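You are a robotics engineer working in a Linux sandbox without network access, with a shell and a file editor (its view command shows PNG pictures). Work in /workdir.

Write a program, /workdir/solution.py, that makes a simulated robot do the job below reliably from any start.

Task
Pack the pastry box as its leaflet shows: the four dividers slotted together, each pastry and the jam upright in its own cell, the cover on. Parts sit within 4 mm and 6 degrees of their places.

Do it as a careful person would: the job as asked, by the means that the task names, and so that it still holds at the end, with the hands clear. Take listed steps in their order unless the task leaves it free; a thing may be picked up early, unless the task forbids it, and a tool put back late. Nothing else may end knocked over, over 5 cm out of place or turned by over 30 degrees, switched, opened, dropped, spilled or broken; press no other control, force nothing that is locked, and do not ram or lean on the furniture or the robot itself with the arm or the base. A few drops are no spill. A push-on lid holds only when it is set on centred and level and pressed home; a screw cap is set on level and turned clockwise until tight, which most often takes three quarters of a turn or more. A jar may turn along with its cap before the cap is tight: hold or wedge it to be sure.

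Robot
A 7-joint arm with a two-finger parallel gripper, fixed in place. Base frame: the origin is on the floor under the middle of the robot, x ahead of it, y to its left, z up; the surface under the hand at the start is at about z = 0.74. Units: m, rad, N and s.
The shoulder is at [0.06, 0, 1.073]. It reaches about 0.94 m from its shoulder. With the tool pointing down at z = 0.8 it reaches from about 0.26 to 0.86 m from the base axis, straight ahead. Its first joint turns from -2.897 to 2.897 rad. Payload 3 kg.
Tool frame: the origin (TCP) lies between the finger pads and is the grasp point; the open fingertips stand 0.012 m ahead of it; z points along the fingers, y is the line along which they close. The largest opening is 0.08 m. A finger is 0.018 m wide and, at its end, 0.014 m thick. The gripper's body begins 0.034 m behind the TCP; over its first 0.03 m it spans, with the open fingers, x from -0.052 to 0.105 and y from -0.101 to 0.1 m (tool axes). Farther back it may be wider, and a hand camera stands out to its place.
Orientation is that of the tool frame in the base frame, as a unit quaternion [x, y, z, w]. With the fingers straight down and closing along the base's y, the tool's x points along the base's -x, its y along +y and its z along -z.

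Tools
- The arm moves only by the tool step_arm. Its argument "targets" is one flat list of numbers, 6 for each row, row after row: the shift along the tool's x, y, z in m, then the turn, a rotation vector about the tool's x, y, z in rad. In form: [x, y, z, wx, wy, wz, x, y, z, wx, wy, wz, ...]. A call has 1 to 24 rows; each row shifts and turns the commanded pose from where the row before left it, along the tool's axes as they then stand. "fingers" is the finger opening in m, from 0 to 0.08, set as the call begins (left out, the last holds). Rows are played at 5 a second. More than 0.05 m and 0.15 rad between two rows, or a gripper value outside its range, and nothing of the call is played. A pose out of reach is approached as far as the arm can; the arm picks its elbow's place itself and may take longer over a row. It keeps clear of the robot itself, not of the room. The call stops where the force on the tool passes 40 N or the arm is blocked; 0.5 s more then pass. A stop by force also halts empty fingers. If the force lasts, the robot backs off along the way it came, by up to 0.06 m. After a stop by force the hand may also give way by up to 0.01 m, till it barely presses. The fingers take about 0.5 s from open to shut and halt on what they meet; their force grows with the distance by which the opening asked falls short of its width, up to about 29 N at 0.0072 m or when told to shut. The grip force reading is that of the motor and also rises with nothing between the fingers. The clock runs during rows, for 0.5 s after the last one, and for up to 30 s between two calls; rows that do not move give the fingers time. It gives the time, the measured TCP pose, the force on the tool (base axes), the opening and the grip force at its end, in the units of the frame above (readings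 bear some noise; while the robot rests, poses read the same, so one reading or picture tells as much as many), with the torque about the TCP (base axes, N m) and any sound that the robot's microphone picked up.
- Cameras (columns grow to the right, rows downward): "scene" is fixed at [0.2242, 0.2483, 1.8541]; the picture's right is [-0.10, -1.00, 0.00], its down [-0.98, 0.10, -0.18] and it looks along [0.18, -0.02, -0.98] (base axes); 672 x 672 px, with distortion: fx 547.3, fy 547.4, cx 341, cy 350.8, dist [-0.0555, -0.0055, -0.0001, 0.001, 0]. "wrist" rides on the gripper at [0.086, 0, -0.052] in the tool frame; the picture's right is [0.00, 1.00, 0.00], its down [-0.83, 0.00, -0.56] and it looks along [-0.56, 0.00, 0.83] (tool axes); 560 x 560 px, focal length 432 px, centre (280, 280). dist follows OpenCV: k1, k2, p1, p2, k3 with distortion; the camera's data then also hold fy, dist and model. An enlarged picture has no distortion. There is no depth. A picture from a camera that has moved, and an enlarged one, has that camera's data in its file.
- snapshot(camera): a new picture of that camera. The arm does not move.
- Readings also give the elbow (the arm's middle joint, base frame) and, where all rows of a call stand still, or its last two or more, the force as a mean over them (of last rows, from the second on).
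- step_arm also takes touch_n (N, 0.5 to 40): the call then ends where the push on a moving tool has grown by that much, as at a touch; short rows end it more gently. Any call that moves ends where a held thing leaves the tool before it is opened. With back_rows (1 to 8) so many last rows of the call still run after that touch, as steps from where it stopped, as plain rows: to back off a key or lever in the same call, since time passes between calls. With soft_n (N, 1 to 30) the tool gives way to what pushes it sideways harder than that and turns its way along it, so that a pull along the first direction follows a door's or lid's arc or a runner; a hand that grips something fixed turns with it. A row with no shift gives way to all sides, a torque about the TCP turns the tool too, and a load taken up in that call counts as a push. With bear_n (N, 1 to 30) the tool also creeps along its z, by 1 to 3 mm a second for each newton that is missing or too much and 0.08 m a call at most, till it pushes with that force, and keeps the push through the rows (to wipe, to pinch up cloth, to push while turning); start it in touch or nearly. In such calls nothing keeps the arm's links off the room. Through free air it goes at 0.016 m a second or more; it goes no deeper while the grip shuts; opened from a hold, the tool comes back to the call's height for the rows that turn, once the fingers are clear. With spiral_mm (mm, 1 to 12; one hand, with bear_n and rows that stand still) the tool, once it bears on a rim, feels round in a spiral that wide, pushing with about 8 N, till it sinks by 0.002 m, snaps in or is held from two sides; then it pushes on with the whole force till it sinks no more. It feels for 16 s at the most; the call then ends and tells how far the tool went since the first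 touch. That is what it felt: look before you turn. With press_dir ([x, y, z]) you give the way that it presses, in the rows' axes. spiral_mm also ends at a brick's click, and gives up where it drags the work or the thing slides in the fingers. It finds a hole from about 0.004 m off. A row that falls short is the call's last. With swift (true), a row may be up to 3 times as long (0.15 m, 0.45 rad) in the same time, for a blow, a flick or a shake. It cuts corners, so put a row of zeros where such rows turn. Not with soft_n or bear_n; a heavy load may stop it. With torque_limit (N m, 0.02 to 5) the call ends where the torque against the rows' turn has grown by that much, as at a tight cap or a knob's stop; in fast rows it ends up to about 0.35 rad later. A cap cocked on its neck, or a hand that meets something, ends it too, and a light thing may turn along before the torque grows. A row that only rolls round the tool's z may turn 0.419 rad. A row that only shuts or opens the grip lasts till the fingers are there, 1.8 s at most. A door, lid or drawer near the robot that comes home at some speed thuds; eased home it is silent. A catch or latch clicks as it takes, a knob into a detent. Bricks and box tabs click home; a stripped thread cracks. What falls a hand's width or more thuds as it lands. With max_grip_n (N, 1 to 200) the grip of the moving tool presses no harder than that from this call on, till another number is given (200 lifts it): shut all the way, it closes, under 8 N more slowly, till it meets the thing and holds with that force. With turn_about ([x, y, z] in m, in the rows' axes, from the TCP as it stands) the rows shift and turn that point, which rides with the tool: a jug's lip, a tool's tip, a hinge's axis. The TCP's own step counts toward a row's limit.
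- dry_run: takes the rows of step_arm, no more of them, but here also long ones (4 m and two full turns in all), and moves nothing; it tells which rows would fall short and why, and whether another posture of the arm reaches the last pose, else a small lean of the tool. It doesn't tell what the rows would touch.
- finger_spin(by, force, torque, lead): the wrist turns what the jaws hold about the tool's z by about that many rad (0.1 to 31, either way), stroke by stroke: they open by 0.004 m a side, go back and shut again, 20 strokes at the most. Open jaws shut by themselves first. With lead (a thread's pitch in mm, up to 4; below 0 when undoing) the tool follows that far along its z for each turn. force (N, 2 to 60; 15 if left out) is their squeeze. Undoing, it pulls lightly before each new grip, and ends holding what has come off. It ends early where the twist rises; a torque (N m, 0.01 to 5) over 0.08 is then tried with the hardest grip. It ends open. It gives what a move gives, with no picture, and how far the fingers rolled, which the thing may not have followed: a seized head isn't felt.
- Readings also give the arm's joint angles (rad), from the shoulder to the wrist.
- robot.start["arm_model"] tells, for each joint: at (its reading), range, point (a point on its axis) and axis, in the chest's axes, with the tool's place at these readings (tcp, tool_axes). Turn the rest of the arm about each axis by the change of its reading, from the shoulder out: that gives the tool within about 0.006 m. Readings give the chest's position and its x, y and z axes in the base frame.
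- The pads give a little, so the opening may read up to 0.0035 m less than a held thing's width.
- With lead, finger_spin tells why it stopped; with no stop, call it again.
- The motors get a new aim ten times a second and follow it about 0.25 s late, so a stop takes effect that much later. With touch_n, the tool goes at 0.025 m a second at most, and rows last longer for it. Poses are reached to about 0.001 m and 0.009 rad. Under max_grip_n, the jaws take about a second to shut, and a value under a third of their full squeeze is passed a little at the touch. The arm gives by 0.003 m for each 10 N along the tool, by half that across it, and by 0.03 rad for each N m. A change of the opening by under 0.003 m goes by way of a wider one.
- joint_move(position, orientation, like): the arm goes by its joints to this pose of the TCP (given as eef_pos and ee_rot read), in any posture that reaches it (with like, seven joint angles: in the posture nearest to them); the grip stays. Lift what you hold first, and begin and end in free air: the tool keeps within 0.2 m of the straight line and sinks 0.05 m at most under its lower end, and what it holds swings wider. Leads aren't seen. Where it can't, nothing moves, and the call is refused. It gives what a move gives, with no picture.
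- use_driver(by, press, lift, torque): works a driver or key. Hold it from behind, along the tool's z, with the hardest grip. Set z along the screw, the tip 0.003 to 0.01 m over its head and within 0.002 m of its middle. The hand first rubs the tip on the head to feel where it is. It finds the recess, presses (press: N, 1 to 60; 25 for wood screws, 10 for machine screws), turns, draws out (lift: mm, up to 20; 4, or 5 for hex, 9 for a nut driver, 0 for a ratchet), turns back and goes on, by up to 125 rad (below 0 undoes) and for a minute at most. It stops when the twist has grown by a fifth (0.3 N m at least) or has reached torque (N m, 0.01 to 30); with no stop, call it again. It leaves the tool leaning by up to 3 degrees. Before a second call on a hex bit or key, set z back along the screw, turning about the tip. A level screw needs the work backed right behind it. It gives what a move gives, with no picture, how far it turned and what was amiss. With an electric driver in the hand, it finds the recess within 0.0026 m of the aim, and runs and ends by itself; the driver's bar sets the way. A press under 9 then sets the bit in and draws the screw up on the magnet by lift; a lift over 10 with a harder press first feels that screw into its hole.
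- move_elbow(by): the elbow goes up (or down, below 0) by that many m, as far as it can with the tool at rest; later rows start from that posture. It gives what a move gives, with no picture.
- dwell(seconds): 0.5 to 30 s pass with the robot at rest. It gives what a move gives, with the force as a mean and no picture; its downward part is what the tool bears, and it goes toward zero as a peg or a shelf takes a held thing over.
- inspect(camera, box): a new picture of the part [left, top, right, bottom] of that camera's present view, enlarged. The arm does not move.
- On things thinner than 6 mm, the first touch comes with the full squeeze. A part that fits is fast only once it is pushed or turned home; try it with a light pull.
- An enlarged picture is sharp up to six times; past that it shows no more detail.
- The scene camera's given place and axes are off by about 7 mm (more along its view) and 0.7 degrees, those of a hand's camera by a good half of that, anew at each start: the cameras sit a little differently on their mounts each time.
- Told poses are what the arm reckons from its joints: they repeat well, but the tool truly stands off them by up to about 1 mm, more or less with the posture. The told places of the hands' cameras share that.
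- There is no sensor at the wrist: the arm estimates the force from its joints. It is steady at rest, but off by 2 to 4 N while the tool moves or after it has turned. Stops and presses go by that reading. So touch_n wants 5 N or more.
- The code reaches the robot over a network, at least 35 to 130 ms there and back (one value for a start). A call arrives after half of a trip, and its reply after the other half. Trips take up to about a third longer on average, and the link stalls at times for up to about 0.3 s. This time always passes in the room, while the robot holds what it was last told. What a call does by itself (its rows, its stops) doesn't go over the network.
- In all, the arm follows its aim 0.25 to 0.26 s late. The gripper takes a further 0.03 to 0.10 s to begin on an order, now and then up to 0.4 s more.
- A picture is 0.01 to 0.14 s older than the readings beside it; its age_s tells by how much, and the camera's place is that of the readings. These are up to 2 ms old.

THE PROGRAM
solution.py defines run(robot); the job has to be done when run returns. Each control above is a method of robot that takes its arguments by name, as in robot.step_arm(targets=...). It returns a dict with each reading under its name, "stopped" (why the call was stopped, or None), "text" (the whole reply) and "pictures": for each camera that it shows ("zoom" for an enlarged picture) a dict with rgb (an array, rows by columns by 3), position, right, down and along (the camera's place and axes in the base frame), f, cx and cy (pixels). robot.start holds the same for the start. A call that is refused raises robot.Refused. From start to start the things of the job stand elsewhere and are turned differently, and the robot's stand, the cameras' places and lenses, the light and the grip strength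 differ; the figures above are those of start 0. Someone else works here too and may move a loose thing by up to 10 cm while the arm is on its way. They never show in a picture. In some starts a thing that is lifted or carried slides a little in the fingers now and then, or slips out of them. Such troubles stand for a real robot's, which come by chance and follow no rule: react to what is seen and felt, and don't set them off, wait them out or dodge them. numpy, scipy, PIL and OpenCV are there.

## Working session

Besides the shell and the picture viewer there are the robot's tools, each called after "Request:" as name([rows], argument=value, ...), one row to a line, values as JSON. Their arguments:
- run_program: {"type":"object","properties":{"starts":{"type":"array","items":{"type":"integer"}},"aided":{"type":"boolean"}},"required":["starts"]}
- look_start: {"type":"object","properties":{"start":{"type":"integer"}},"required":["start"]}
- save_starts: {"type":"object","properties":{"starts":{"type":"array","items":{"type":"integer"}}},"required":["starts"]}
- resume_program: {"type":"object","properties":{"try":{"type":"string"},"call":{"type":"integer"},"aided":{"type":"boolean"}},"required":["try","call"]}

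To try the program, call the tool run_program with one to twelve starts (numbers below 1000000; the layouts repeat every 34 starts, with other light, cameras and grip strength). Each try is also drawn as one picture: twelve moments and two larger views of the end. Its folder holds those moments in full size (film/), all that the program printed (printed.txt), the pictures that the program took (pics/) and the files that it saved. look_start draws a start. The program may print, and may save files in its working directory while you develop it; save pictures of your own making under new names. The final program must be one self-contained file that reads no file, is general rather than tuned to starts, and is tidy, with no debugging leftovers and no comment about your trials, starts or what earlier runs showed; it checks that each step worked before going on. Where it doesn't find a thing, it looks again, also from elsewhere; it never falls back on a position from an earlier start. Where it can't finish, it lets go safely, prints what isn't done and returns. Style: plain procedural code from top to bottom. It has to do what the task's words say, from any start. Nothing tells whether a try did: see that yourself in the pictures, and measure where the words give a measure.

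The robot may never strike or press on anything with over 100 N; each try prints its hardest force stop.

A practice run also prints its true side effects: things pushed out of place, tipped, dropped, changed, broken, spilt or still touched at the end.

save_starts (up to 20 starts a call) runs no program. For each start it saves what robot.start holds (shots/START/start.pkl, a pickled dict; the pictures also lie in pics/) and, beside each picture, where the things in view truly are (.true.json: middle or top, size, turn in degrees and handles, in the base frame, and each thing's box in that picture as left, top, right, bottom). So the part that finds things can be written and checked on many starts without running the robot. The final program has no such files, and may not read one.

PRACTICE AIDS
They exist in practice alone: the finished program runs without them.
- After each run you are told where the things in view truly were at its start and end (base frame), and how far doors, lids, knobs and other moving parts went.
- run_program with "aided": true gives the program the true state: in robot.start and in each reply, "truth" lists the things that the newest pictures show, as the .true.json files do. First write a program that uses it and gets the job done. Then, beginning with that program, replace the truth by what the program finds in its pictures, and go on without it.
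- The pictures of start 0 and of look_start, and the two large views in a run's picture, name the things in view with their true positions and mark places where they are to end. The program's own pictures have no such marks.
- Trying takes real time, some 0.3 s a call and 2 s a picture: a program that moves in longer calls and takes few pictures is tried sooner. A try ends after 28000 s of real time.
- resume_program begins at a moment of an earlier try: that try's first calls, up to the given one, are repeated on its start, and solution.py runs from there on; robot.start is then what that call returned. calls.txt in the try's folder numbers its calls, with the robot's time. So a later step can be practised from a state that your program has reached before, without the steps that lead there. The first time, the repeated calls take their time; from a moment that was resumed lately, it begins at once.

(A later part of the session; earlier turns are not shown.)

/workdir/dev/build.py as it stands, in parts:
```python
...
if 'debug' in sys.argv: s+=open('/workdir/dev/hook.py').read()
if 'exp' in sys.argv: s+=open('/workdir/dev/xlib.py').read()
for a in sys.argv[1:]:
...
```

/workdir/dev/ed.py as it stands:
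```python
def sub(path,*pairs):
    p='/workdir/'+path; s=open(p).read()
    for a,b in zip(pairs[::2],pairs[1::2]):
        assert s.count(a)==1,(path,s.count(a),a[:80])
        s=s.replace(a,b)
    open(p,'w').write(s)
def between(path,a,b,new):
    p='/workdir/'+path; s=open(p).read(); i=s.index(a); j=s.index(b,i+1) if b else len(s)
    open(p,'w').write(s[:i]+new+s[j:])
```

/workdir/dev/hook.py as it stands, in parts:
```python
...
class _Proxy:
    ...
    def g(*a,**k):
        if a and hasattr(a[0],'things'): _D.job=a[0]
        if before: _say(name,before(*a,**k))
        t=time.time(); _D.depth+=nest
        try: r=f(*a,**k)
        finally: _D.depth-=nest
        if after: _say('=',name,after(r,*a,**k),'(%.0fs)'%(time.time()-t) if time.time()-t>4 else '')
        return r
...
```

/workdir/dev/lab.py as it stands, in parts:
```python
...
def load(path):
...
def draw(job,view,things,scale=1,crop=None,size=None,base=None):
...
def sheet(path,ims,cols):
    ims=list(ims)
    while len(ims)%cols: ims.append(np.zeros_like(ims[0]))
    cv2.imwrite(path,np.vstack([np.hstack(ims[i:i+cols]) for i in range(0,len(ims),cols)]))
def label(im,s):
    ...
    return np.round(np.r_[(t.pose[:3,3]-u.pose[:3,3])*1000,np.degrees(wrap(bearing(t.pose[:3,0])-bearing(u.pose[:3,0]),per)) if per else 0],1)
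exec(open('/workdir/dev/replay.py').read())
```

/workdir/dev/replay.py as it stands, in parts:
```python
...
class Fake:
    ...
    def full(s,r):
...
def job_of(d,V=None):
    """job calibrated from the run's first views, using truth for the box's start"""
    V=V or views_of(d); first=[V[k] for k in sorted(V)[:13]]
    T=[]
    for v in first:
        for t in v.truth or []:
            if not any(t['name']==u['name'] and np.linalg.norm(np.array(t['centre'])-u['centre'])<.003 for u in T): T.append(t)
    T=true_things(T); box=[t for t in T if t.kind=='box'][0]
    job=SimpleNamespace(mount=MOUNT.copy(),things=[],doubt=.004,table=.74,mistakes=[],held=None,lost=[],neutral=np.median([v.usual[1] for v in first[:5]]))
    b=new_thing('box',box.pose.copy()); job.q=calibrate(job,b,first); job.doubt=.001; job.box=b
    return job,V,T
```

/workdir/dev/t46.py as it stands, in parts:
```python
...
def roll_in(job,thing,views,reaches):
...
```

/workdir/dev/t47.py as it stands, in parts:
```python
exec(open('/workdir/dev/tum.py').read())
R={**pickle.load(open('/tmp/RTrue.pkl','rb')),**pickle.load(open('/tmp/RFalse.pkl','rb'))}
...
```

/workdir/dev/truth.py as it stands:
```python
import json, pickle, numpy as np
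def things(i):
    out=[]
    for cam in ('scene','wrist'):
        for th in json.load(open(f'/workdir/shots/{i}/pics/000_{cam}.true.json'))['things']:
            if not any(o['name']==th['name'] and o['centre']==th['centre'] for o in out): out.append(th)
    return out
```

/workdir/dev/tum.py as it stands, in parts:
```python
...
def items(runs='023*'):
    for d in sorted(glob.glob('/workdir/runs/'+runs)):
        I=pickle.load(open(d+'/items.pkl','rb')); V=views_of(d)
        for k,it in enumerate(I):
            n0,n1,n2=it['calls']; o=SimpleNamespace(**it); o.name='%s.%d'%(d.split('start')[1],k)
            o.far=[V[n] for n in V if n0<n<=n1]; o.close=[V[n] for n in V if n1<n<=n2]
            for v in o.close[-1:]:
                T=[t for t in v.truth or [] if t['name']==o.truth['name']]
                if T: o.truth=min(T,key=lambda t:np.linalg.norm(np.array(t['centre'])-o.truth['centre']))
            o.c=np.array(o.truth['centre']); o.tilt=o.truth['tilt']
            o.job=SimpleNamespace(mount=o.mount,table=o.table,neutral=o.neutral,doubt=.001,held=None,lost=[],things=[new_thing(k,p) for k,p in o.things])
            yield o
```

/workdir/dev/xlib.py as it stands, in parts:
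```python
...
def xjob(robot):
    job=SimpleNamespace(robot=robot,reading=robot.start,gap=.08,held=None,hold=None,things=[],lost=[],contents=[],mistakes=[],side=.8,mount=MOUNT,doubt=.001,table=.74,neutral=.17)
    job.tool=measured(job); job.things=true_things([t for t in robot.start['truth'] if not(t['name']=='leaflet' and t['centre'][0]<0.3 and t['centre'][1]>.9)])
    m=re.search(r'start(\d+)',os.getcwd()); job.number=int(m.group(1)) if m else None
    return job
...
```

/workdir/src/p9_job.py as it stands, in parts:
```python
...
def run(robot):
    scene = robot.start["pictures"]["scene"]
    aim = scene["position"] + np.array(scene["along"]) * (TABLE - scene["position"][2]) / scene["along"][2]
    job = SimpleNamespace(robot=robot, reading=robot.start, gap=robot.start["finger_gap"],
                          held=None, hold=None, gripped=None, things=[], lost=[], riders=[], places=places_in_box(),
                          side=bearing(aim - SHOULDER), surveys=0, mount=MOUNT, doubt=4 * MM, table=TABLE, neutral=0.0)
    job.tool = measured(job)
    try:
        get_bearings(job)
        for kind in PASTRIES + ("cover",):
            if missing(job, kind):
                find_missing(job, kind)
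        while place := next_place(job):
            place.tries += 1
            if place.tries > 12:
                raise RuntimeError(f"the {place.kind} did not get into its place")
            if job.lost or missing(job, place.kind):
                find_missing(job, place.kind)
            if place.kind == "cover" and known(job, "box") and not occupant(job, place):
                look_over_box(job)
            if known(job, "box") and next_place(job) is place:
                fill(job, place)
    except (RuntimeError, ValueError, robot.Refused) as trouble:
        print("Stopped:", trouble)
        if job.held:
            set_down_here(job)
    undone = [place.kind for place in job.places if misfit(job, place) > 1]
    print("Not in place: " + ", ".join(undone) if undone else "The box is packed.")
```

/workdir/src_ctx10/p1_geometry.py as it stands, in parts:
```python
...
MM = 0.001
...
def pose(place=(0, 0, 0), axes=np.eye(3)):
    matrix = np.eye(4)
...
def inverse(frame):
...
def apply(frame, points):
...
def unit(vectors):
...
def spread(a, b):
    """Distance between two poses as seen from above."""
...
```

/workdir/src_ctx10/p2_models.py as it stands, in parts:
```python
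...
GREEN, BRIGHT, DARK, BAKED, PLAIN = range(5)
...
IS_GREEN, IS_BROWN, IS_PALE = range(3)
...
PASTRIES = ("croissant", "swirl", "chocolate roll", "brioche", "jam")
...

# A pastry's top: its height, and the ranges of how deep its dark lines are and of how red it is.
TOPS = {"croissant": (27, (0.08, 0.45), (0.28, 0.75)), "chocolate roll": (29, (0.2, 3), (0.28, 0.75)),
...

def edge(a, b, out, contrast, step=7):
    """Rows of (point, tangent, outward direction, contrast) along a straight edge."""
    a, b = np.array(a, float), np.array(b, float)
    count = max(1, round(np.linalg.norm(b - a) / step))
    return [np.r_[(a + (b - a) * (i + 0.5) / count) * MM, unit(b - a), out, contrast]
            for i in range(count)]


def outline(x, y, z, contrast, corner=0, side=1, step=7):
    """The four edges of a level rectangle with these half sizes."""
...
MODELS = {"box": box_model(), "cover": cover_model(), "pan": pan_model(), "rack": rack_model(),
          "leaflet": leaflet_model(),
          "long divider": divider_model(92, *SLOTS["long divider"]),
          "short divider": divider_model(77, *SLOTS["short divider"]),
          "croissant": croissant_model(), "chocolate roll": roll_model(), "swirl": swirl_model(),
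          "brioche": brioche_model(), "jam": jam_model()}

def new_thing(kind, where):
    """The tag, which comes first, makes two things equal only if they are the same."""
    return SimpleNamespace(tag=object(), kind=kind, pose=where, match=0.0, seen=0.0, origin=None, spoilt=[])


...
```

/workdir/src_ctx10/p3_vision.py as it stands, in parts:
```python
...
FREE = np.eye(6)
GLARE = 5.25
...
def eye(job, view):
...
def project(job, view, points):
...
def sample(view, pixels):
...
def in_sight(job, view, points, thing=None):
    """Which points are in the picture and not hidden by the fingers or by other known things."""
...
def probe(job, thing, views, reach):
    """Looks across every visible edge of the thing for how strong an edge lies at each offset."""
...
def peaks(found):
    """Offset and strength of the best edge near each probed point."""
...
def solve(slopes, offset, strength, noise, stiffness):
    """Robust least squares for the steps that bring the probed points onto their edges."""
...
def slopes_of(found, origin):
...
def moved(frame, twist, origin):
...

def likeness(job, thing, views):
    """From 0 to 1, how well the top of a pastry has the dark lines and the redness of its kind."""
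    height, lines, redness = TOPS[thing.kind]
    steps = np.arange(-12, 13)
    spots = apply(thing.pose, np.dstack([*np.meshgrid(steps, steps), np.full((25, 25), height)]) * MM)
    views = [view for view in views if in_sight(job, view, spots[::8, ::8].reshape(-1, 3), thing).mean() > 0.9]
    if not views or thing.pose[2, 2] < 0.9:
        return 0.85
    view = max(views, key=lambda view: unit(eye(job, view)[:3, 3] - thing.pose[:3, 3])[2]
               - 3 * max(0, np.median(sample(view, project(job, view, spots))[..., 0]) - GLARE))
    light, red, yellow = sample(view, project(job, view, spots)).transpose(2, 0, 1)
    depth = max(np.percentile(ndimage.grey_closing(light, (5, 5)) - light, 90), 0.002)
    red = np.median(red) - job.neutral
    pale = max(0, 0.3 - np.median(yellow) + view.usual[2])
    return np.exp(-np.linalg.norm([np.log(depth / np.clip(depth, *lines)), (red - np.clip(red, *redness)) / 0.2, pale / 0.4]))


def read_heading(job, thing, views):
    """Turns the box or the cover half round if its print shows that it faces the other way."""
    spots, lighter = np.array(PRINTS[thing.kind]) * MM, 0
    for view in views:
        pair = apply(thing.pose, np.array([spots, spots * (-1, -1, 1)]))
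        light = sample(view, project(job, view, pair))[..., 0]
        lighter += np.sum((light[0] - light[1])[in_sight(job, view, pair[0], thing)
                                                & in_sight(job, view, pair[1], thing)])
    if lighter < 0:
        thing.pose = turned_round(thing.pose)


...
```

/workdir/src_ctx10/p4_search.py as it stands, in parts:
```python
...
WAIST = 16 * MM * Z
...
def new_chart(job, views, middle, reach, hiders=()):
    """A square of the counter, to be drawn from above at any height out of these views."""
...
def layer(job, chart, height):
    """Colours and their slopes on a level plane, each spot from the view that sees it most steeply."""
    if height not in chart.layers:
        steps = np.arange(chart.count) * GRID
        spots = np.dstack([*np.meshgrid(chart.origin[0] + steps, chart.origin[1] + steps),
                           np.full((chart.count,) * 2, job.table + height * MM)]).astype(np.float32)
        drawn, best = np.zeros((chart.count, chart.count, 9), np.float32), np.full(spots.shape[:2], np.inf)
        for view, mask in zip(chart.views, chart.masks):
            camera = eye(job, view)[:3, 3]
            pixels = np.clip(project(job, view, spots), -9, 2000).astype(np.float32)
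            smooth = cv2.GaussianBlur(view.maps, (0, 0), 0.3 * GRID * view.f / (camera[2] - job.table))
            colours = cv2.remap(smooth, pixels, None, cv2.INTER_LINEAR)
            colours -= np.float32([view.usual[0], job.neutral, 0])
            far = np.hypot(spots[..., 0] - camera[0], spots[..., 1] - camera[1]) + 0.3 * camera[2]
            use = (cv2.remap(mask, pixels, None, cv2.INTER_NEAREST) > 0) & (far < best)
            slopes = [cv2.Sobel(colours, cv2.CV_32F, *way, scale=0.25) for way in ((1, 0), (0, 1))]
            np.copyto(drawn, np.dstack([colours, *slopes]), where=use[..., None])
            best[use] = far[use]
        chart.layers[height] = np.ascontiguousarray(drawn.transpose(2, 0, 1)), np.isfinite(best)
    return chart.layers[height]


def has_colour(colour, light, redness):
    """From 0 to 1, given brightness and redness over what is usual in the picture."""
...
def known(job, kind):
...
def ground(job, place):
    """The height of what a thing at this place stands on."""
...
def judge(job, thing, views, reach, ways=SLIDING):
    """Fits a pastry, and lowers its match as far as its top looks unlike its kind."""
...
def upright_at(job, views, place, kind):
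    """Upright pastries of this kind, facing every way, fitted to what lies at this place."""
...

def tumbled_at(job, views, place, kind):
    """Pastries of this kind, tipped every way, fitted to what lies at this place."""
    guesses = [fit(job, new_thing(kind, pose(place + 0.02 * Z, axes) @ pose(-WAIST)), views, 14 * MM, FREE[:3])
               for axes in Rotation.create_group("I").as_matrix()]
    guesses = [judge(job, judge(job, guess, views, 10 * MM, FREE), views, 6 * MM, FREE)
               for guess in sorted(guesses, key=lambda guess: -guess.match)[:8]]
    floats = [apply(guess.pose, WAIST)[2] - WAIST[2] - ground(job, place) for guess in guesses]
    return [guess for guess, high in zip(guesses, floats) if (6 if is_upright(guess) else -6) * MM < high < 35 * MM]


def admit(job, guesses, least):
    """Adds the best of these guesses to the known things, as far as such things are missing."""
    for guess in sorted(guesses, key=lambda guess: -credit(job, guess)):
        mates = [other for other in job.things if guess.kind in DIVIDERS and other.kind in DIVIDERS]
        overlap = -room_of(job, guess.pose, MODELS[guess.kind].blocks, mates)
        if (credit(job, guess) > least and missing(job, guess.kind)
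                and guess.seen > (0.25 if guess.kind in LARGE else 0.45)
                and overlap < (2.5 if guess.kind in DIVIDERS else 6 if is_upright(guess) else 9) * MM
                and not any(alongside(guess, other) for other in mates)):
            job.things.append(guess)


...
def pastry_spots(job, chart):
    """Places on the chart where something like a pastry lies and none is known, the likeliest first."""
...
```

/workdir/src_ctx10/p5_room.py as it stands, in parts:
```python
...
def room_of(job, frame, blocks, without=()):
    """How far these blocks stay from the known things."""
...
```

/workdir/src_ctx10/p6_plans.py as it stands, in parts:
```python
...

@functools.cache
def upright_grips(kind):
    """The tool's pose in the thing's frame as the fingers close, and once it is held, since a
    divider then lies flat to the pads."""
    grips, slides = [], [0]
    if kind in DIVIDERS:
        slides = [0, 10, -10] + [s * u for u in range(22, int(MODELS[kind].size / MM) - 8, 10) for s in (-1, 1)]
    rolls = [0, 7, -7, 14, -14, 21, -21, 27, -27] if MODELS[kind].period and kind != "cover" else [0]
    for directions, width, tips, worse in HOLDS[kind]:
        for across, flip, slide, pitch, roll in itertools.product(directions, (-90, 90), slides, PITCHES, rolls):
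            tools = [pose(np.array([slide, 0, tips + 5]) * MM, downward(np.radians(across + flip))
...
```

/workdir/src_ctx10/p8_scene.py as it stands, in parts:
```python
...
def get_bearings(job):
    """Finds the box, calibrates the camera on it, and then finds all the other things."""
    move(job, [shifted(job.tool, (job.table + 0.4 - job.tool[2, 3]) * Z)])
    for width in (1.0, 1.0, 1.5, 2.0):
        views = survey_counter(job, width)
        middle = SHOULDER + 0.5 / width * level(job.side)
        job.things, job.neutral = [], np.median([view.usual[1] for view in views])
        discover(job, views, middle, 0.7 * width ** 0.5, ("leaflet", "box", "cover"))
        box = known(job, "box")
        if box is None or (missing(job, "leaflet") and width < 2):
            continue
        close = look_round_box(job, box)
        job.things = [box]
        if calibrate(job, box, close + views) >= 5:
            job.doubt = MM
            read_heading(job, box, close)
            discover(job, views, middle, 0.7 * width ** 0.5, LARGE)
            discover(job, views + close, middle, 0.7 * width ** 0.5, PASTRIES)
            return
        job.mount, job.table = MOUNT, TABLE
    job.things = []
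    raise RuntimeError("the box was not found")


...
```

```bash
cd /workdir && python - <<'E'
import sys; sys.path.insert(0,'dev')
from ed import *
between('src/p2_models.py',"# A pastry's top: its height","\n\ndef edge(",'''# A pastry's top and foot: the height, and the ranges of how deep its dark lines are, how red and how yellow it is.
FACES = {"croissant": [(27, (0.08, 0.45), (0.28, 0.75), (0.3, 3)), (0, (0.05, 0.3), (0.28, 0.75), (0.3, 3))],
         "chocolate roll": [(29, (0.2, 3), (0.28, 0.75), (0.3, 3)), (0, (0.001, 0.1), (0.28, 0.75), (0.3, 3))],
         "swirl": [(29, (0.22, 3), (0.14, 0.5), (0.3, 3)), (0, (0.001, 0.08), (0.25, 0.6), (0.3, 3))],
         "brioche": [(28, (0.04, 0.35), (0.42, 0.85), (0.3, 3)), (0, (0.001, 0.2), (0.42, 0.85), (0.3, 3))],
         "jam": [(42, (0.001, 0.05), (-0.12, 0.45), (0.3, 3)), (0, (0.001, 0.14), (0.55, 3), (-1, 0.6))]}
''')
between('src/p3_vision.py',"def likeness(","def read_heading",'''def likeness(job, thing, views):
    """From 0 to 1, how well the top and the foot of a pastry have the lines and the colour of its kind."""
    def facing(view):
        return unit(eye(job, view)[:3, 3] - spots[12, 12]) @ thing.pose[:3, 2] * (1 if height else -1)

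    misses, steps = [], np.arange(-12, 13)
    for height, lines, redness, yellowness in FACES[thing.kind]:
        spots = apply(thing.pose, np.dstack([*np.meshgrid(steps, steps), np.full((25, 25), height)]) * MM)
        shown = [(view, sample(view, project(job, view, spots)).transpose(2, 0, 1)) for view in views
                 if facing(view) > 0.35 and in_sight(job, view, spots[::8, ::8].reshape(-1, 3), thing).mean() > 0.9]
        if shown:
            view, (light, red, yellow) = max(shown, key=lambda it: facing(it[0]) - 3 * max(0, np.median(it[1][0]) - GLARE))
            depth = max(np.percentile(ndimage.grey_closing(light, (5, 5)) - light, 90), 0.002)
            red, yellow = np.median(red) - job.neutral[1], np.median(yellow) - job.neutral[2]
            miss = [np.log(depth / np.clip(depth, *lines)), (red - np.clip(red, *redness)) / 0.2,
                    (yellow - np.clip(yellow, *yellowness)) / 0.4]
            misses.append(np.linalg.norm(miss) * min(1, (facing(view) / 0.85) ** 2))
    return np.exp(-sum(misses)) if misses else 0.85


''')
sub('src/p4_search.py',"np.float32([view.usual[0], job.neutral, 0])","np.float32([view.usual[0], job.neutral[1], 0])")
sub('src/p8_scene.py',"np.median([view.usual[1] for view in views])","np.median([view.usual for view in views], axis=0)")
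sub('src/p9_job.py',"neutral=0.0","neutral=np.zeros(3)")
sub('dev/replay.py',"np.median([v.usual[1] for v in first[:5]])","np.median([v.usual for v in first[:5]],axis=0)")
sub('dev/xlib.py',"neutral=.17","neutral=np.array([5,.17,.34])")
sub('dev/tum.py',"neutral=o.neutral","neutral=np.median([V[n].usual for n in sorted(V)[:5]],axis=0)")
between('src/p4_search.py',"def tumbled_at(","def admit(",'''def roll_in(job, thing, views, reaches):
    """Turns and shifts a pastry from far off onto the strongest edges near its outline."""
    stiffness = np.repeat([1, MODELS[thing.kind].size ** 2], 3) / (8 * MM) ** 2
    for reach in np.array(reaches) * MM:
        found, middle = probe(job, thing, views, reach), apply(thing.pose, WAIST)
        if found is None:
            break
        offset, strength = peaks(found)
        step = solve(slopes_of(found, middle), offset, strength, np.full(len(offset), reach / 3), stiffness)
        thing.pose = moved(thing.pose, step, middle)
        thing.match = np.mean(np.minimum(strength / 0.12, 1) * np.exp(-8 * (offset / reach) ** 2))
    thing.match *= likeness(job, thing, views) ** 0.3
    return thing


def lying_at(job, views, place, kind):
    """Pastries of this kind, tipped every way, fitted to what lies at this place; the best first."""
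    def best(guesses):
        return sorted(guesses, key=lambda guess: -guess.match)

    middle = np.r_[place[:2], ground(job, place) + 0.02]
    guesses = [roll_in(job, new_thing(kind, pose(middle, axes) @ pose(-WAIST)), views, reaches)
               for axes, reaches in zip(Rotation.create_group("I").as_matrix(), 30 * [(14, 10, 8, 6), (8, 8, 6, 6)])]
    guesses = [roll_in(job, guess, views, (6, 6, 4, 4)) for guess in best(guesses)[:16]]
    guesses = [judge(job, guess, views, 0, FREE) for guess in best(guesses)[:8]]
    return best(guess for guess in guesses
                if -4 * MM < apply(guess.pose, crust(kind))[:, 2].min() - ground(job, place) < 30 * MM)


''')
sub('src/p2_models.py','''def new_thing(kind, where):''','''@functools.cache
def crust(kind):
    """Points all over the surface of a pastry."""
    faces = np.vstack([points[ConvexHull(points).simplices] for points, _ in MODELS[kind].lumps])
    shares = np.array([share for share in itertools.product(range(13), repeat=3) if sum(share) == 12]) / 12
    points = (shares @ faces).reshape(-1, 3)
    return points[np.unique(np.rint(points / (2.2 * MM)), axis=0, return_index=True)[1]]


def new_thing(kind, where):''')
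E
cat > dev/t48.py <<'E'
exec(open('/workdir/dev/tum.py').read())
H={'chocolate roll':15.5,'swirl':15,'croissant':16,'brioche':19.5,'jam':21}
rng=np.random.default_rng(int(os.environ.get('S',0))); R={}
for o in items(sys.argv[1]):
    if len(sys.argv)>2 and o.kind[:4] not in sys.argv[2:] and o.name not in sys.argv[2:]: continue
    t0=time.time(); place=np.r_[o.c[:2]+rng.normal(0,.003,2),ground(o.job,o.c)]
    G=lying_at(o.job,o.close,place,o.kind)
    def s(g): return 'm%.2f s%.2f t%3.0f e%.0f'%(g.match,g.seen,np.degrees(np.arccos(np.clip(g.pose[2,2],-1,1))),np.linalg.norm(apply(g.pose,H[o.kind]*MM*Z)-o.c)/MM)
    if not G: print(o.name,o.kind[:5],o.tilt,'none BAD'); continue
    other=[g for g in G if g.pose[:3,2]@G[0].pose[:3,2]<.9]
    bad=abs(np.degrees(np.arccos(np.clip(G[0].pose[2,2],-1,1)))-o.tilt)>10
    F=lying_at(o.job,o.far,place,o.kind); U=sorted(upright_at(o.job,o.far,place,o.kind),key=lambda g:-g.match)
    print('%-5s %s %3d'%(o.name,o.kind[:5],o.tilt),'|',s(G[0]),'x%d'%(len(G)-len(other)),'|',s(other[0]) if other else '','| far',s(F[0]) if F else '-','up %.2f'%U[0].match if U else '','BAD' if bad else '',flush=True); R[o.name]=[g.pose for g in G]
if len(sys.argv)==2: pickle.dump(R,open('/tmp/R%s.pkl'%('2' in sys.argv[1][5:]),'wb'))
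E
(python dev/t48.py '023_start[01]*' > /tmp/a.txt &  python dev/t48.py '023_start2*' > /tmp/b.txt; wait); cat /tmp/a.txt /tmp/b.txt | sort -b -k2,2 -k3,3n
```

```text
0.9   brioc   0 | m0.82 s1.00 t  1 e1 x7 |  | far m0.94 s1.00 t  1 e2 up 0.94 
16.9  brioc   0 | m0.83 s1.00 t  2 e1 x7 |  | far m0.91 s0.90 t  6 e3 up 0.84 
21.0  brioc   0 | m0.79 s1.00 t  1 e1 x8 |  | far m0.87 s0.99 t  1 e3 up 0.85 
21.3  brioc   0 | m0.71 s1.00 t  4 e1 x1 |  | far m0.92 s0.99 t  3 e3 up 0.88 
22.3  brioc   0 | m0.80 s1.00 t  2 e1 x8 |  | far m0.89 s0.99 t  2 e1 up 0.90 
22.8  brioc   0 | m0.81 s1.00 t  2 e1 x6 |  | far m0.94 s0.99 t  1 e1 up 0.93 
27.0  brioc   0 | m0.82 s1.00 t  1 e1 x6 |  | far m0.90 s0.99 t  1 e1 up 0.89 
27.5  brioc   0 | m0.77 s1.00 t  1 e1 x6 |  | far m0.91 s1.00 t  2 e1 up 0.86 
16.6  brioc  74 | m0.76 s1.00 t 72 e1 x6 | m0.58 s1.00 t 36 e6 | far m0.88 s1.00 t 79 e1 up 0.42 
18.4  brioc  74 | m0.75 s1.00 t 72 e1 x8 |  | far m0.82 s1.00 t 78 e1 up 0.66 
22.5  brioc  74 | m0.79 s1.00 t 70 e1 x8 |  | far m0.89 s1.00 t 79 e1 up 0.57 
0.2   brioc  75 | m0.74 s1.00 t 71 e1 x8 |  | far m0.72 s1.00 t 81 e1 up 0.61 
16.0  brioc 123 | m0.66 s1.00 t122 e0 x4 | m0.59 s1.00 t 46 e15 | far m0.75 s1.00 t116 e1 up 0.63 
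27.2  brioc 123 | m0.70 s1.00 t127 e1 x8 |  | far m0.81 s1.00 t117 e2 up 0.62 
0.3   brioc 125 | m0.64 s1.00 t 50 e14 x3 | m0.62 s1.00 t123 e2 | far - up 0.63 BAD
18.2  choco  74 | m0.78 s1.00 t 72 e0 x8 |  | far m0.82 s0.90 t 76 e1  
21.4  choco  74 | m0.78 s1.00 t 69 e2 x8 |  | far m0.81 s0.91 t 78 e1 up 0.27 
0.0   choco  83 | m0.79 s1.00 t 84 e1 x8 |  | far m0.76 s0.99 t 83 e3 up 0.43 
18.0  choco  95 | m0.75 s1.00 t 93 e1 x4 | m0.57 s1.00 t 99 e3 | far m0.62 s0.92 t118 e8 up 0.51 
21.10 choco  95 | m0.78 s1.00 t 93 e2 x8 |  | far m0.65 s0.99 t 94 e1 up 0.41 
16.4  choco 170 | m0.83 s1.00 t173 e1 x8 |  | far m0.88 s1.00 t160 e4  
16.8  crois  88 | m0.72 s1.00 t 85 e1 x4 | m0.60 s1.00 t 13 e3 | far m0.63 s1.00 t 86 e0 up 0.58 
27.1  crois  88 | m0.67 s1.00 t 84 e1 x2 | m0.56 s1.00 t 16 e4 | far m0.71 s0.99 t 12 e4 up 0.66 
0.4   crois  98 | m0.75 s1.00 t101 e1 x2 | m0.64 s1.00 t134 e3 | far m0.83 s1.00 t132 e3 up 0.60 
16.2  crois  98 | m0.72 s1.00 t 99 e1 x2 |  | far m0.69 s1.00 t 99 e0 up 0.58 
18.6  crois  98 | m0.63 s0.95 t 97 e3 x2 | m0.58 s0.87 t 84 e4 | far m0.77 s0.89 t119 e2 up 0.65 
21.1  crois  98 | m0.74 s1.00 t102 e1 x3 | m0.66 s1.00 t133 e3 | far m0.85 s1.00 t107 e6 up 0.62 
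21.8  crois 112 | m0.76 s1.00 t115 e2 x2 | m0.66 s1.00 t124 e2 | far m0.90 s1.00 t115 e4 up 0.64 
0.10  crois 113 | m0.73 s1.00 t116 e1 x4 | m0.61 s1.00 t136 e2 | far m0.86 s1.00 t121 e1 up 0.61 
21.6  crois 129 | m0.72 s1.00 t131 e2 x5 | m0.63 s1.00 t117 e3 | far m0.80 s1.00 t125 e7 up 0.62 
0.6   crois 130 | m0.69 s0.99 t127 e1 x4 | m0.65 s0.92 t161 e5 | far m0.81 s0.95 t149 e3 up 0.65 
18.7  crois 130 | m0.73 s1.00 t129 e1 x7 | m0.59 s1.00 t 65 e4 | far m0.82 s1.00 t141 e2 up 0.63 
22.2  crois 135 | m0.73 s1.00 t144 e1 x6 | m0.63 s1.00 t173 e1 | far m0.79 s0.99 t134 e4 up 0.64 
0.1   jam  91 | m0.76 s1.00 t 89 e0 x8 |  | far m0.73 s1.00 t 90 e2  
16.1  jam  91 | m0.77 s1.00 t 90 e1 x8 |  | far m0.71 s1.00 t 91 e1  
16.7  jam  91 | m0.71 s1.00 t 90 e1 x6 | m0.20 s1.00 t 89 e1 | far m0.66 s0.94 t 90 e3  
18.8  jam  91 | m0.79 s1.00 t 90 e1 x6 | m0.12 s1.00 t 91 e1 | far m0.79 s1.00 t 82 e2  
21.2  jam  91 | m0.81 s1.00 t 89 e1 x2 | m0.22 s1.00 t 90 e2 | far -  
21.9  jam  91 | m0.70 s0.98 t 90 e1 x2 | m0.51 s0.97 t 89 e1 | far m0.67 s0.95 t 94 e2  
22.4  jam  91 | m0.67 s0.93 t 83 e2 x2 |  | far -  
27.4  jam  91 | m0.73 s1.00 t 90 e1 x6 |  | far m0.72 s1.00 t 90 e3  
27.7  jam  91 | m0.61 s1.00 t 90 e1 x6 |  | far m0.64 s0.95 t 91 e2  
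0.8   jam 180 | m0.84 s1.00 t180 e1 x8 |  | far m0.84 s1.00 t180 e2  
18.1  jam 180 | m0.79 s1.00 t180 e1 x4 | m0.57 s1.00 t154 e8 | far m0.88 s1.00 t178 e1  
0.11  swirl   0 | m0.85 s1.00 t  3 e1 x8 |  | far - up 0.83 
16.5  swirl  89 | m0.79 s1.00 t 85 e2 x7 | m0.53 s1.00 t109 e3 | far m0.74 s1.00 t 90 e2  
21.5  swirl  89 | m0.83 s1.00 t 89 e1 x8 |  | far m0.79 s0.99 t 88 e2 up 0.16 
22.7  swirl  89 | m0.86 s1.00 t 88 e1 x8 |  | far m0.79 s0.95 t 94 e3  
0.5   swirl  90 | m0.89 s1.00 t 89 e1 x8 |  | far m0.79 s1.00 t 90 e3  
0.7   swirl  90 | m0.83 s1.00 t 90 e1 x6 | m0.59 s1.00 t147 e2 | far m0.69 s1.00 t 88 e2  
16.3  swirl  90 | m0.77 s0.99 t 92 e1 x6 | m0.58 s0.97 t168 e5 | far m0.65 s0.87 t 91 e2  
18.5  swirl  90 | m0.81 s1.00 t 90 e0 x8 |  | far m0.71 s1.00 t 87 e1  
18.9  swirl  90 | m0.81 s1.00 t 91 e1 x6 | m0.52 s1.00 t159 e3 | far m0.76 s0.94 t 89 e2  
21.7  swirl  90 | m0.80 s1.00 t 90 e2 x6 | m0.54 s1.00 t157 e1 | far m0.71 s1.00 t 88 e2 up 0.12 
22.1  swirl  90 | m0.79 s1.00 t 90 e2 x8 |  | far m0.68 s1.00 t 92 e3  
27.3  swirl  90 | m0.78 s1.00 t 88 e1 x8 |  | far m0.67 s1.00 t 90 e2  
27.6  swirl  90 | m0.82 s1.00 t 89 e1 x8 |  | far m0.76 s0.93 t 88 e2  
18.3  swirl 122 | m0.79 s1.00 t119 e0 x8 |  | far m0.82 s1.00 t121 e0  
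22.6  swirl 138 | m0.85 s1.00 t134 e1 x8 |  | far m0.93 s0.88 t135 e1  
0.12  swirl 175 | m0.92 s1.00 t175 e1 x8 |  | far m0.94 s0.99 t175 e1  
21.11 swirl 175 | m0.88 s1.00 t175 e2 x8 |  | far m0.95 s1.00 t172 e5  
21.12 swirl 175 | m0.89 s1.00 t175 e2 x8 |  | far m0.94 s1.00 t173 e4  
22.0  swirl 175 | m0.92 s1.00 t175 e2 x8 |  | far m0.94 s0.99 t174 e2  
```

```bash
cd /workdir && cat > dev/t49.py <<'E'
exec(open('/workdir/dev/tum.py').read())
out=[]
for o in items(sys.argv[1]):
    job=o.job; chart=new_chart(job,o.far,o.c,.25,[t for t in job.things if t.kind in('leaflet','cover')])
    S=pastry_spots(job,chart); d=[np.linalg.norm(s.pose[:2,3]-o.c[:2])/MM for s in S]; k=int(np.argmin(d))
    print('%-5s %s %3d rank %d d%.0f score %.2f'%(o.name,o.kind[:5],o.tilt,k,d[k],S[k].score),' others',' '.join('%.2f@%.0f'%(s.score,x) for s,x in list(zip(S,d))[:4] if s is not S[k]))
E
(python dev/t49.py '023_start[01]*' > /tmp/a.txt &  python dev/t49.py '023_start2*' > /tmp/b.txt; wait); cat /tmp/a.txt /tmp/b.txt | sort -b -k8,8n | head -32; cat > dev/t50.py <<'E'
exec(open('/workdir/dev/tum.py').read())
R={**pickle.load(open('/tmp/RTrue.pkl','rb')),**pickle.load(open('/tmp/RFalse.pkl','rb'))}; ims=[]
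for o in items():
    if o.name in sys.argv[1:]:
        for v in o.close: ims.append(label(draw(o.job,v,[new_thing(o.kind,R[o.name][0])],crop=(o.c,.042),size=260),o.name))
sheet('/workdir/view/a.png',ims,4)
E
python dev/t50.py 0.3 18.6 27.7 21.3
```

```text
16.0  brioc 123 rank 6 d5 score 0.73  others 0.98@9 0.98@215 0.79@85 0.75@244
22.4  jam  91 rank 2 d2 score 0.75  others 1.00@157 0.94@11 0.74@143
0.1   jam  91 rank 2 d6 score 0.79  others 0.96@11 0.89@211 0.54@196
27.4  jam  91 rank 2 d6 score 0.81  others 0.97@194 0.93@18 0.79@183
22.2  crois 135 rank 0 d5 score 0.84  others 0.81@225 0.79@196 0.76@209
18.9  swirl  90 rank 2 d5 score 0.85  others 0.98@129 0.96@51 0.82@215
27.1  crois  88 rank 0 d11 score 0.85  others 0.79@182 0.78@155 0.74@189
16.8  crois  88 rank 1 d8 score 0.86  others 0.97@156 0.83@195 0.75@184
27.7  jam  91 rank 1 d8 score 0.90  others 0.95@174 0.85@65 0.80@191
18.3  swirl 122 rank 1 d3 score 0.91  others 1.00@161 0.89@226 0.77@85
18.6  crois  98 rank 1 d7 score 0.91  others 0.94@168 0.75@57 0.73@52
21.6  crois 129 rank 1 d8 score 0.91  others 0.96@171 0.82@157 0.79@196
21.5  swirl  89 rank 0 d3 score 0.92  others 0.78@189 0.78@218 0.76@171
27.3  swirl  90 rank 0 d4 score 0.92  others 0.74@227 0.70@218 0.69@180
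16.1  jam  91 rank 1 d9 score 0.93  others 0.99@205 0.91@199 0.79@216
16.6  brioc  74 rank 0 d3 score 0.93  others 0.79@213 0.77@178 0.76@195
22.5  brioc  74 rank 0 d5 score 0.93  others 0.91@196 0.76@168 0.76@172
18.2  choco  74 rank 1 d4 score 0.94  others 0.98@154 0.94@221 0.90@187
0.3   brioc 125 rank 0 d9 score 0.95  others 0.87@255 0.80@76 0.71@167
18.4  brioc  74 rank 0 d8 score 0.95  others 0.75@176 0.74@213 0.73@177
21.8  crois 112 rank 0 d4 score 0.95  others 0.92@201 0.79@234 0.78@164
21.9  jam  91 rank 0 d4 score 0.95  others 0.95@66 0.78@235 0.77@176
22.6  swirl 138 rank 1 d0 score 0.95  others 0.98@223 0.87@227 0.79@211
0.6   crois 130 rank 0 d0 score 0.96  others 0.79@47 0.71@92 0.71@71
16.2  crois  98 rank 1 d4 score 0.96  others 0.98@218 0.87@126 0.78@197
16.4  choco 170 rank 0 d4 score 0.96  others 0.74@113 0.72@75 0.71@40
18.5  swirl  90 rank 0 d0 score 0.96  others 0.91@233 0.90@223 0.86@208
18.8  jam  91 rank 0 d6 score 0.96  others 0.88@180 0.88@98 0.76@131
0.2   brioc  75 rank 0 d15 score 0.97  others 0.92@103 0.88@261 0.85@277
0.4   crois  98 rank 1 d5 score 0.97  others 0.98@150 0.91@244 0.86@215
0.5   swirl  90 rank 0 d3 score 0.97  others 0.94@214 0.85@183 0.73@165
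16.5  swirl  89 rank 0 d6 score 0.97  others 0.89@250 0.89@226 0.75@62
```

View /workdir/view/a.png

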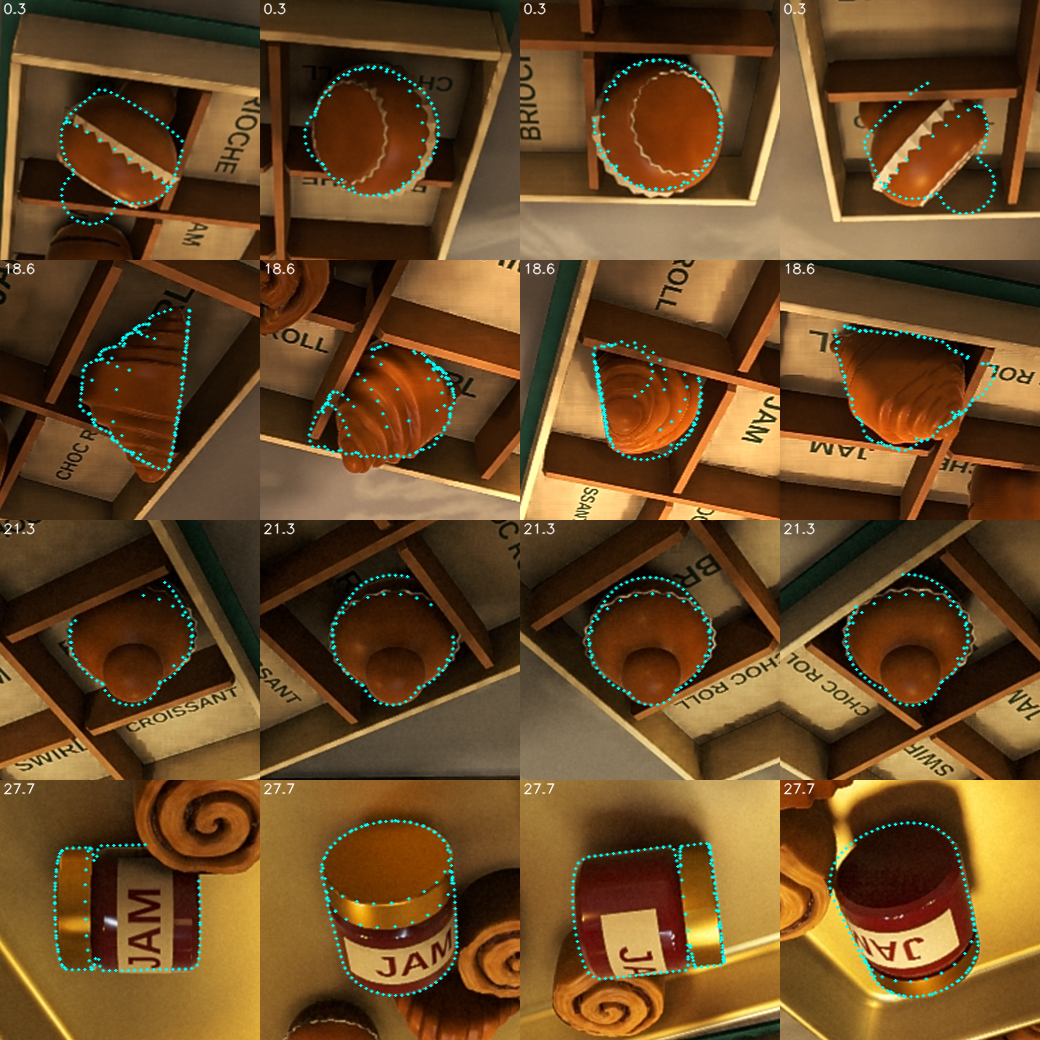

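```bash
cd /workdir && python - <<'E'
import sys; sys.path.insert(0,'dev')
from ed import *
sub('src/p4_search.py','''    thing.match *= likeness(job, thing, views) ** 0.3
    return thing
''','''    thing.match *= likeness(job, thing, views) ** 0.3 * filling(job, thing, views)
    return thing
''','''def roll_in(''','''def filling(job, thing, views):
    """From a half to 1, how far every baked lump of a pastry shows brown within its outline."""
    shares = [1]
    for points, contrast in MODELS[thing.kind].lumps:
        inner = apply(thing.pose, 0.7 * points[::5] + 0.3 * points.mean(0))
        brown = [has_colour(IS_BROWN, 0, sample(view, project(job, view, inner)[None])[0, :, 1] - job.neutral[1] - 0.12)
                 for view in views]
        shares.append(np.mean(brown) if contrast == BAKED else 1)
    return 0.5 + 0.5 * min(shares)


def roll_in(''','''    guesses = [judge(job, guess, views, 0, FREE) for guess in best(guesses)[:8]]
''','''    guesses = [judge(job, guess, views, 0, FREE) for guess in best(guesses)[:8]]
    for guess in guesses:
        guess.match *= filling(job, guess, views)
''')
E
cat > dev/t51.py <<'E'
exec(open('/workdir/dev/tum.py').read())
H={'chocolate roll':15.5,'swirl':15,'croissant':16,'brioche':19.5,'jam':21}
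rng=np.random.default_rng(1); R={}
for o in items(sys.argv[1]):
    if len(sys.argv)>2 and o.kind[:4] not in sys.argv[2:] and o.name not in sys.argv[2:]: continue
    job=o.job; chart=new_chart(job,o.far,o.c,.25,[t for t in job.things if t.kind in('leaflet','cover')])
    S=[s for s in pastry_spots(job,chart) if np.linalg.norm(s.pose[:2,3]-o.c[:2])<.025]
    G=lying_at(o.job,o.close,S[0].pose[:3,3],o.kind)
    def s(g): return 'm%.2f f%.2f t%3.0f e%.0f'%(g.match,filling(job,g,o.close),np.degrees(np.arccos(np.clip(g.pose[2,2],-1,1))),np.linalg.norm(apply(g.pose,H[o.kind]*MM*Z)-o.c)/MM)
    if not G: print(o.name,o.kind[:5],o.tilt,'none BAD'); continue
    other=[g for g in G if g.pose[:3,2]@G[0].pose[:3,2]<.9]
    bad=abs(np.degrees(np.arccos(np.clip(G[0].pose[2,2],-1,1)))-o.tilt)>10
    extra=''
    if ground(job,o.c)>job.table+.002:
        job.things.append(G[0]); box=known(job,'box'); l=apply(inverse(box.pose),o.c); F=[]
        P=[p for p in [box.pose@pose(np.r_[l[:2]+d,0]) for d in ((.06,0),(-.06,0),(0,.05),(0,-.05),(.04,.04),(-.04,-.04))] if all(spread(p,t.pose)>.035 for t in job.things if t.kind in PASTRIES)][:2]
        for k in PASTRIES: F.append(max([0]+[g.match for p in P for g in lying_at(job,o.close,p[:3,3],k) if g.seen>.45 and room_of(job,g.pose,MODELS[k].blocks)>-.009]))
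        extra='false '+' '.join('%.2f'%f for f in F)
    print('%-5s %s %3d'%(o.name,o.kind[:5],o.tilt),'|',s(G[0]),'x%d'%(len(G)-len(other)),'|',s(other[0]) if other else '',extra,'BAD' if bad else '',flush=True); R[o.name]=[g.pose for g in G]
if len(sys.argv)==2: pickle.dump(R,open('/tmp/R%s.pkl'%('2' in sys.argv[1][5:]),'wb'))
E
(python dev/t51.py '023_start[01]*' > /tmp/a.txt &  python dev/t51.py '023_start2*' > /tmp/b.txt; wait); cat /tmp/a.txt /tmp/b.txt | sort -b -k2,2 -k3,3n | grep -v "swirl.*x8 | *$\|brioc.*x[678] | *$"
```

```text
Still running in the background as job /tmp/bash_jobs.1000/e58db777469a (pid 9319).
```

```bash
cd /workdir && grep -H OUT runs/023*/debug.txt runs/022*/debug.txt | cut -c1-290 | sed 's/runs.//; s/debug.txt://' | head -20; cat dev/t7.py
```

```text
023_start0/151  285   WAYOUT [5.7 5.7 0.0]
023_start16/315  604   WAYOUT [4.0 0.0 0.0]
023_start27/241  474   WAYOUT [8.5 -8.5 0.0]
022_start0/290  516     WAYOUT [8.0 0.0 0.0]
022_start10/304  642     OUT ['out of reach, approached as far as the arm can: row 1 (row 1: joint 1, 7 at its end (1 is at the shoulder); short by 0.008 m and 0.0 rad)'] [2.855, 0.295, -1.532, 2.759, -0.424, 0.452, 2.07]
022_start10/305  643     OUT ['out of reach, approached as far as the arm can: row 1 (row 1: joint 1, 7 at its end (1 is at the shoulder); short by 0.027 m and 0.0 rad)'] [2.857, 0.295, -1.536, 2.758, -0.422, 0.456, 2.066]
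022_start10/308  646     OUT ['out of reach, approached as far as the arm can: row 1 (row 1: joint 1, 7 at its end (1 is at the shoulder); short by 0.031 m and 0.0 rad)'] [2.859, 0.293, -1.539, 2.756, -0.421, 0.457, 2.065]
022_start10/309  647     OUT ['out of reach, approached as far as the arm can: row 1 (row 1: joint 1, 7 at its end (1 is at the shoulder); short by 0.026 m and 0.0 rad)'] [2.85, 0.295, -1.532, 2.752, -0.421, 0.457, 2.063]
022_start10/313  651   OUT ['out of reach, approached as far as the arm can: row 1 (row 1: joint 1, 7 at its end (1 is at the shoulder); short by 0.03 m and 0.0 rad)'] [2.854, 0.293, -1.538, 2.752, -0.422, 0.459, 2.059]
022_start10/314  652   OUT ['out of reach, approached as far as the arm can: row 1 (row 1: joint 1, 7 at its end (1 is at the shoulder); short by 0.026 m and 0.0 rad)'] [2.854, 0.293, -1.539, 2.752, -0.422, 0.459, 2.059]
022_start10/317  655   OUT ['out of reach, approached as far as the arm can: row 1 (row 1: joint 1, 7 at its end (1 is at the shoulder); short by 0.029 m and 0.0 rad)'] [2.857, 0.3, -1.541, 2.751, -0.422, 0.459, 2.063]
022_start10/318  656   OUT ['out of reach, approached as far as the arm can: row 1 (row 1: joint 1, 7 at its end (1 is at the shoulder); short by 0.026 m and 0.0 rad)'] [2.857, 0.3, -1.541, 2.751, -0.422, 0.459, 2.063]
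022_start10/321  658   OUT ['out of reach, approached as far as the arm can: row 1 (row 1: joint 1, 7 at its end (1 is at the shoulder); short by 0.029 m and 0.0 rad)'] [2.859, 0.298, -1.548, 2.749, -0.422, 0.461, 2.058]
022_start10/322  659   OUT ['out of reach, approached as far as the arm can: row 1 (row 1: joint 1, 7 at its end (1 is at the shoulder); short by 0.025 m and 0.0 rad)'] [2.85, 0.298, -1.539, 2.745, -0.422, 0.461, 2.058]
022_start10/325  662   OUT ['out of reach, approached as far as the arm can: row 1 (row 1: joint 1, 7 at its end (1 is at the shoulder); short by 0.029 m and 0.0 rad)'] [2.854, 0.298, -1.545, 2.744, -0.422, 0.464, 2.056]
022_start10/326  663   OUT ['out of reach, approached as far as the arm can: row 1 (row 1: joint 1, 7 at its end (1 is at the shoulder); short by 0.025 m and 0.0 rad)'] [2.854, 0.298, -1.545, 2.744, -0.422, 0.464, 2.056]
022_start10/329  666   OUT ['out of reach, approached as far as the arm can: row 1 (row 1: joint 1, 7 at its end (1 is at the shoulder); short by 0.029 m and 0.0 rad)'] [2.862, 0.304, -1.555, 2.747, -0.424, 0.456, 2.058]
022_start10/330  667   OUT ['out of reach, approached as far as the arm can: row 1 (row 1: joint 1, 7 at its end (1 is at the shoulder); short by 0.024 m and 0.0 rad)'] [2.866, 0.302, -1.56, 2.744, -0.424, 0.459, 2.056]
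022_start10/379  843     OUT ['out of reach, approached as far as the arm can: row 1 (row 1: joint 1, 7 at its end (1 is at the shoulder); short by 0.011 m and 0.0 rad)'] [2.855, 0.281, -1.473, 2.742, -0.38, 0.478, 2.065]
022_start10/380  844     OUT ['out of reach, approached as far as the arm can: row 1 (row 1: joint 1, 7 at its end (1 is at the shoulder); short by 0.028 m and 0.0 rad)'] [2.855, 0.281, -1.471, 2.742, -0.379, 0.478, 2.063]
exec(open('dev/lab.py').read()); exec(open('dev/truth.py').read())
def desc(p):
    g=p.grip; st=posture(p.thing.pose@g.pose); tip=apply(g.pose,7*MM*Z)
    return '%s%s r%.2f c%.1f u%d tip%d ac%d lean%d gap%d'%('' if p.spot is None else 'PARK ',p.thing.kind[:5],np.hypot(p.thing.pose[0,3]-.06,p.thing.pose[1,3]),p.cost,round(tip[0]/MM),round(tip[2]/MM-5),round(np.degrees(bearing(g.pose[:3,1])))%180,np.degrees(np.linalg.norm(st[4:])),p.take.gap/MM)
for i in map(int,sys.argv[1:]):
    T=true_things([t for t in things(i) if not(t['name']=='leaflet' and t['centre'][0]<0.3 and t['centre'][1]>.9)])
    job=SimpleNamespace(things=T,table=.74,held=None,places=places_in_box()); box=known(job,'box'); job.side=bearing(box.pose[:3,3]-SHOULDER); out=[]; t0=time.time()
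    for place in job.places:
        for k in range(4):
            if not [t for t in T if t.kind==place.kind and t not in contents(job)]: break
            p=next_move(job,place)
            if p is None:
                t=[t for t in T if t.kind==place.kind and t not in contents(job)][0]; out.append('NONE '+t.kind); t.pose=goal_of(job,place); break
            if p.spot is not None or p.cost>3.2: out.append(desc(p))
            if p.spot is None or is_flat(p.thing): p.thing.pose=goal_of(job,place); break
            p.thing.pose=p.spot
    print(i,'%.0fs'%(time.time()-t0),' | '.join(out),flush=True)
```

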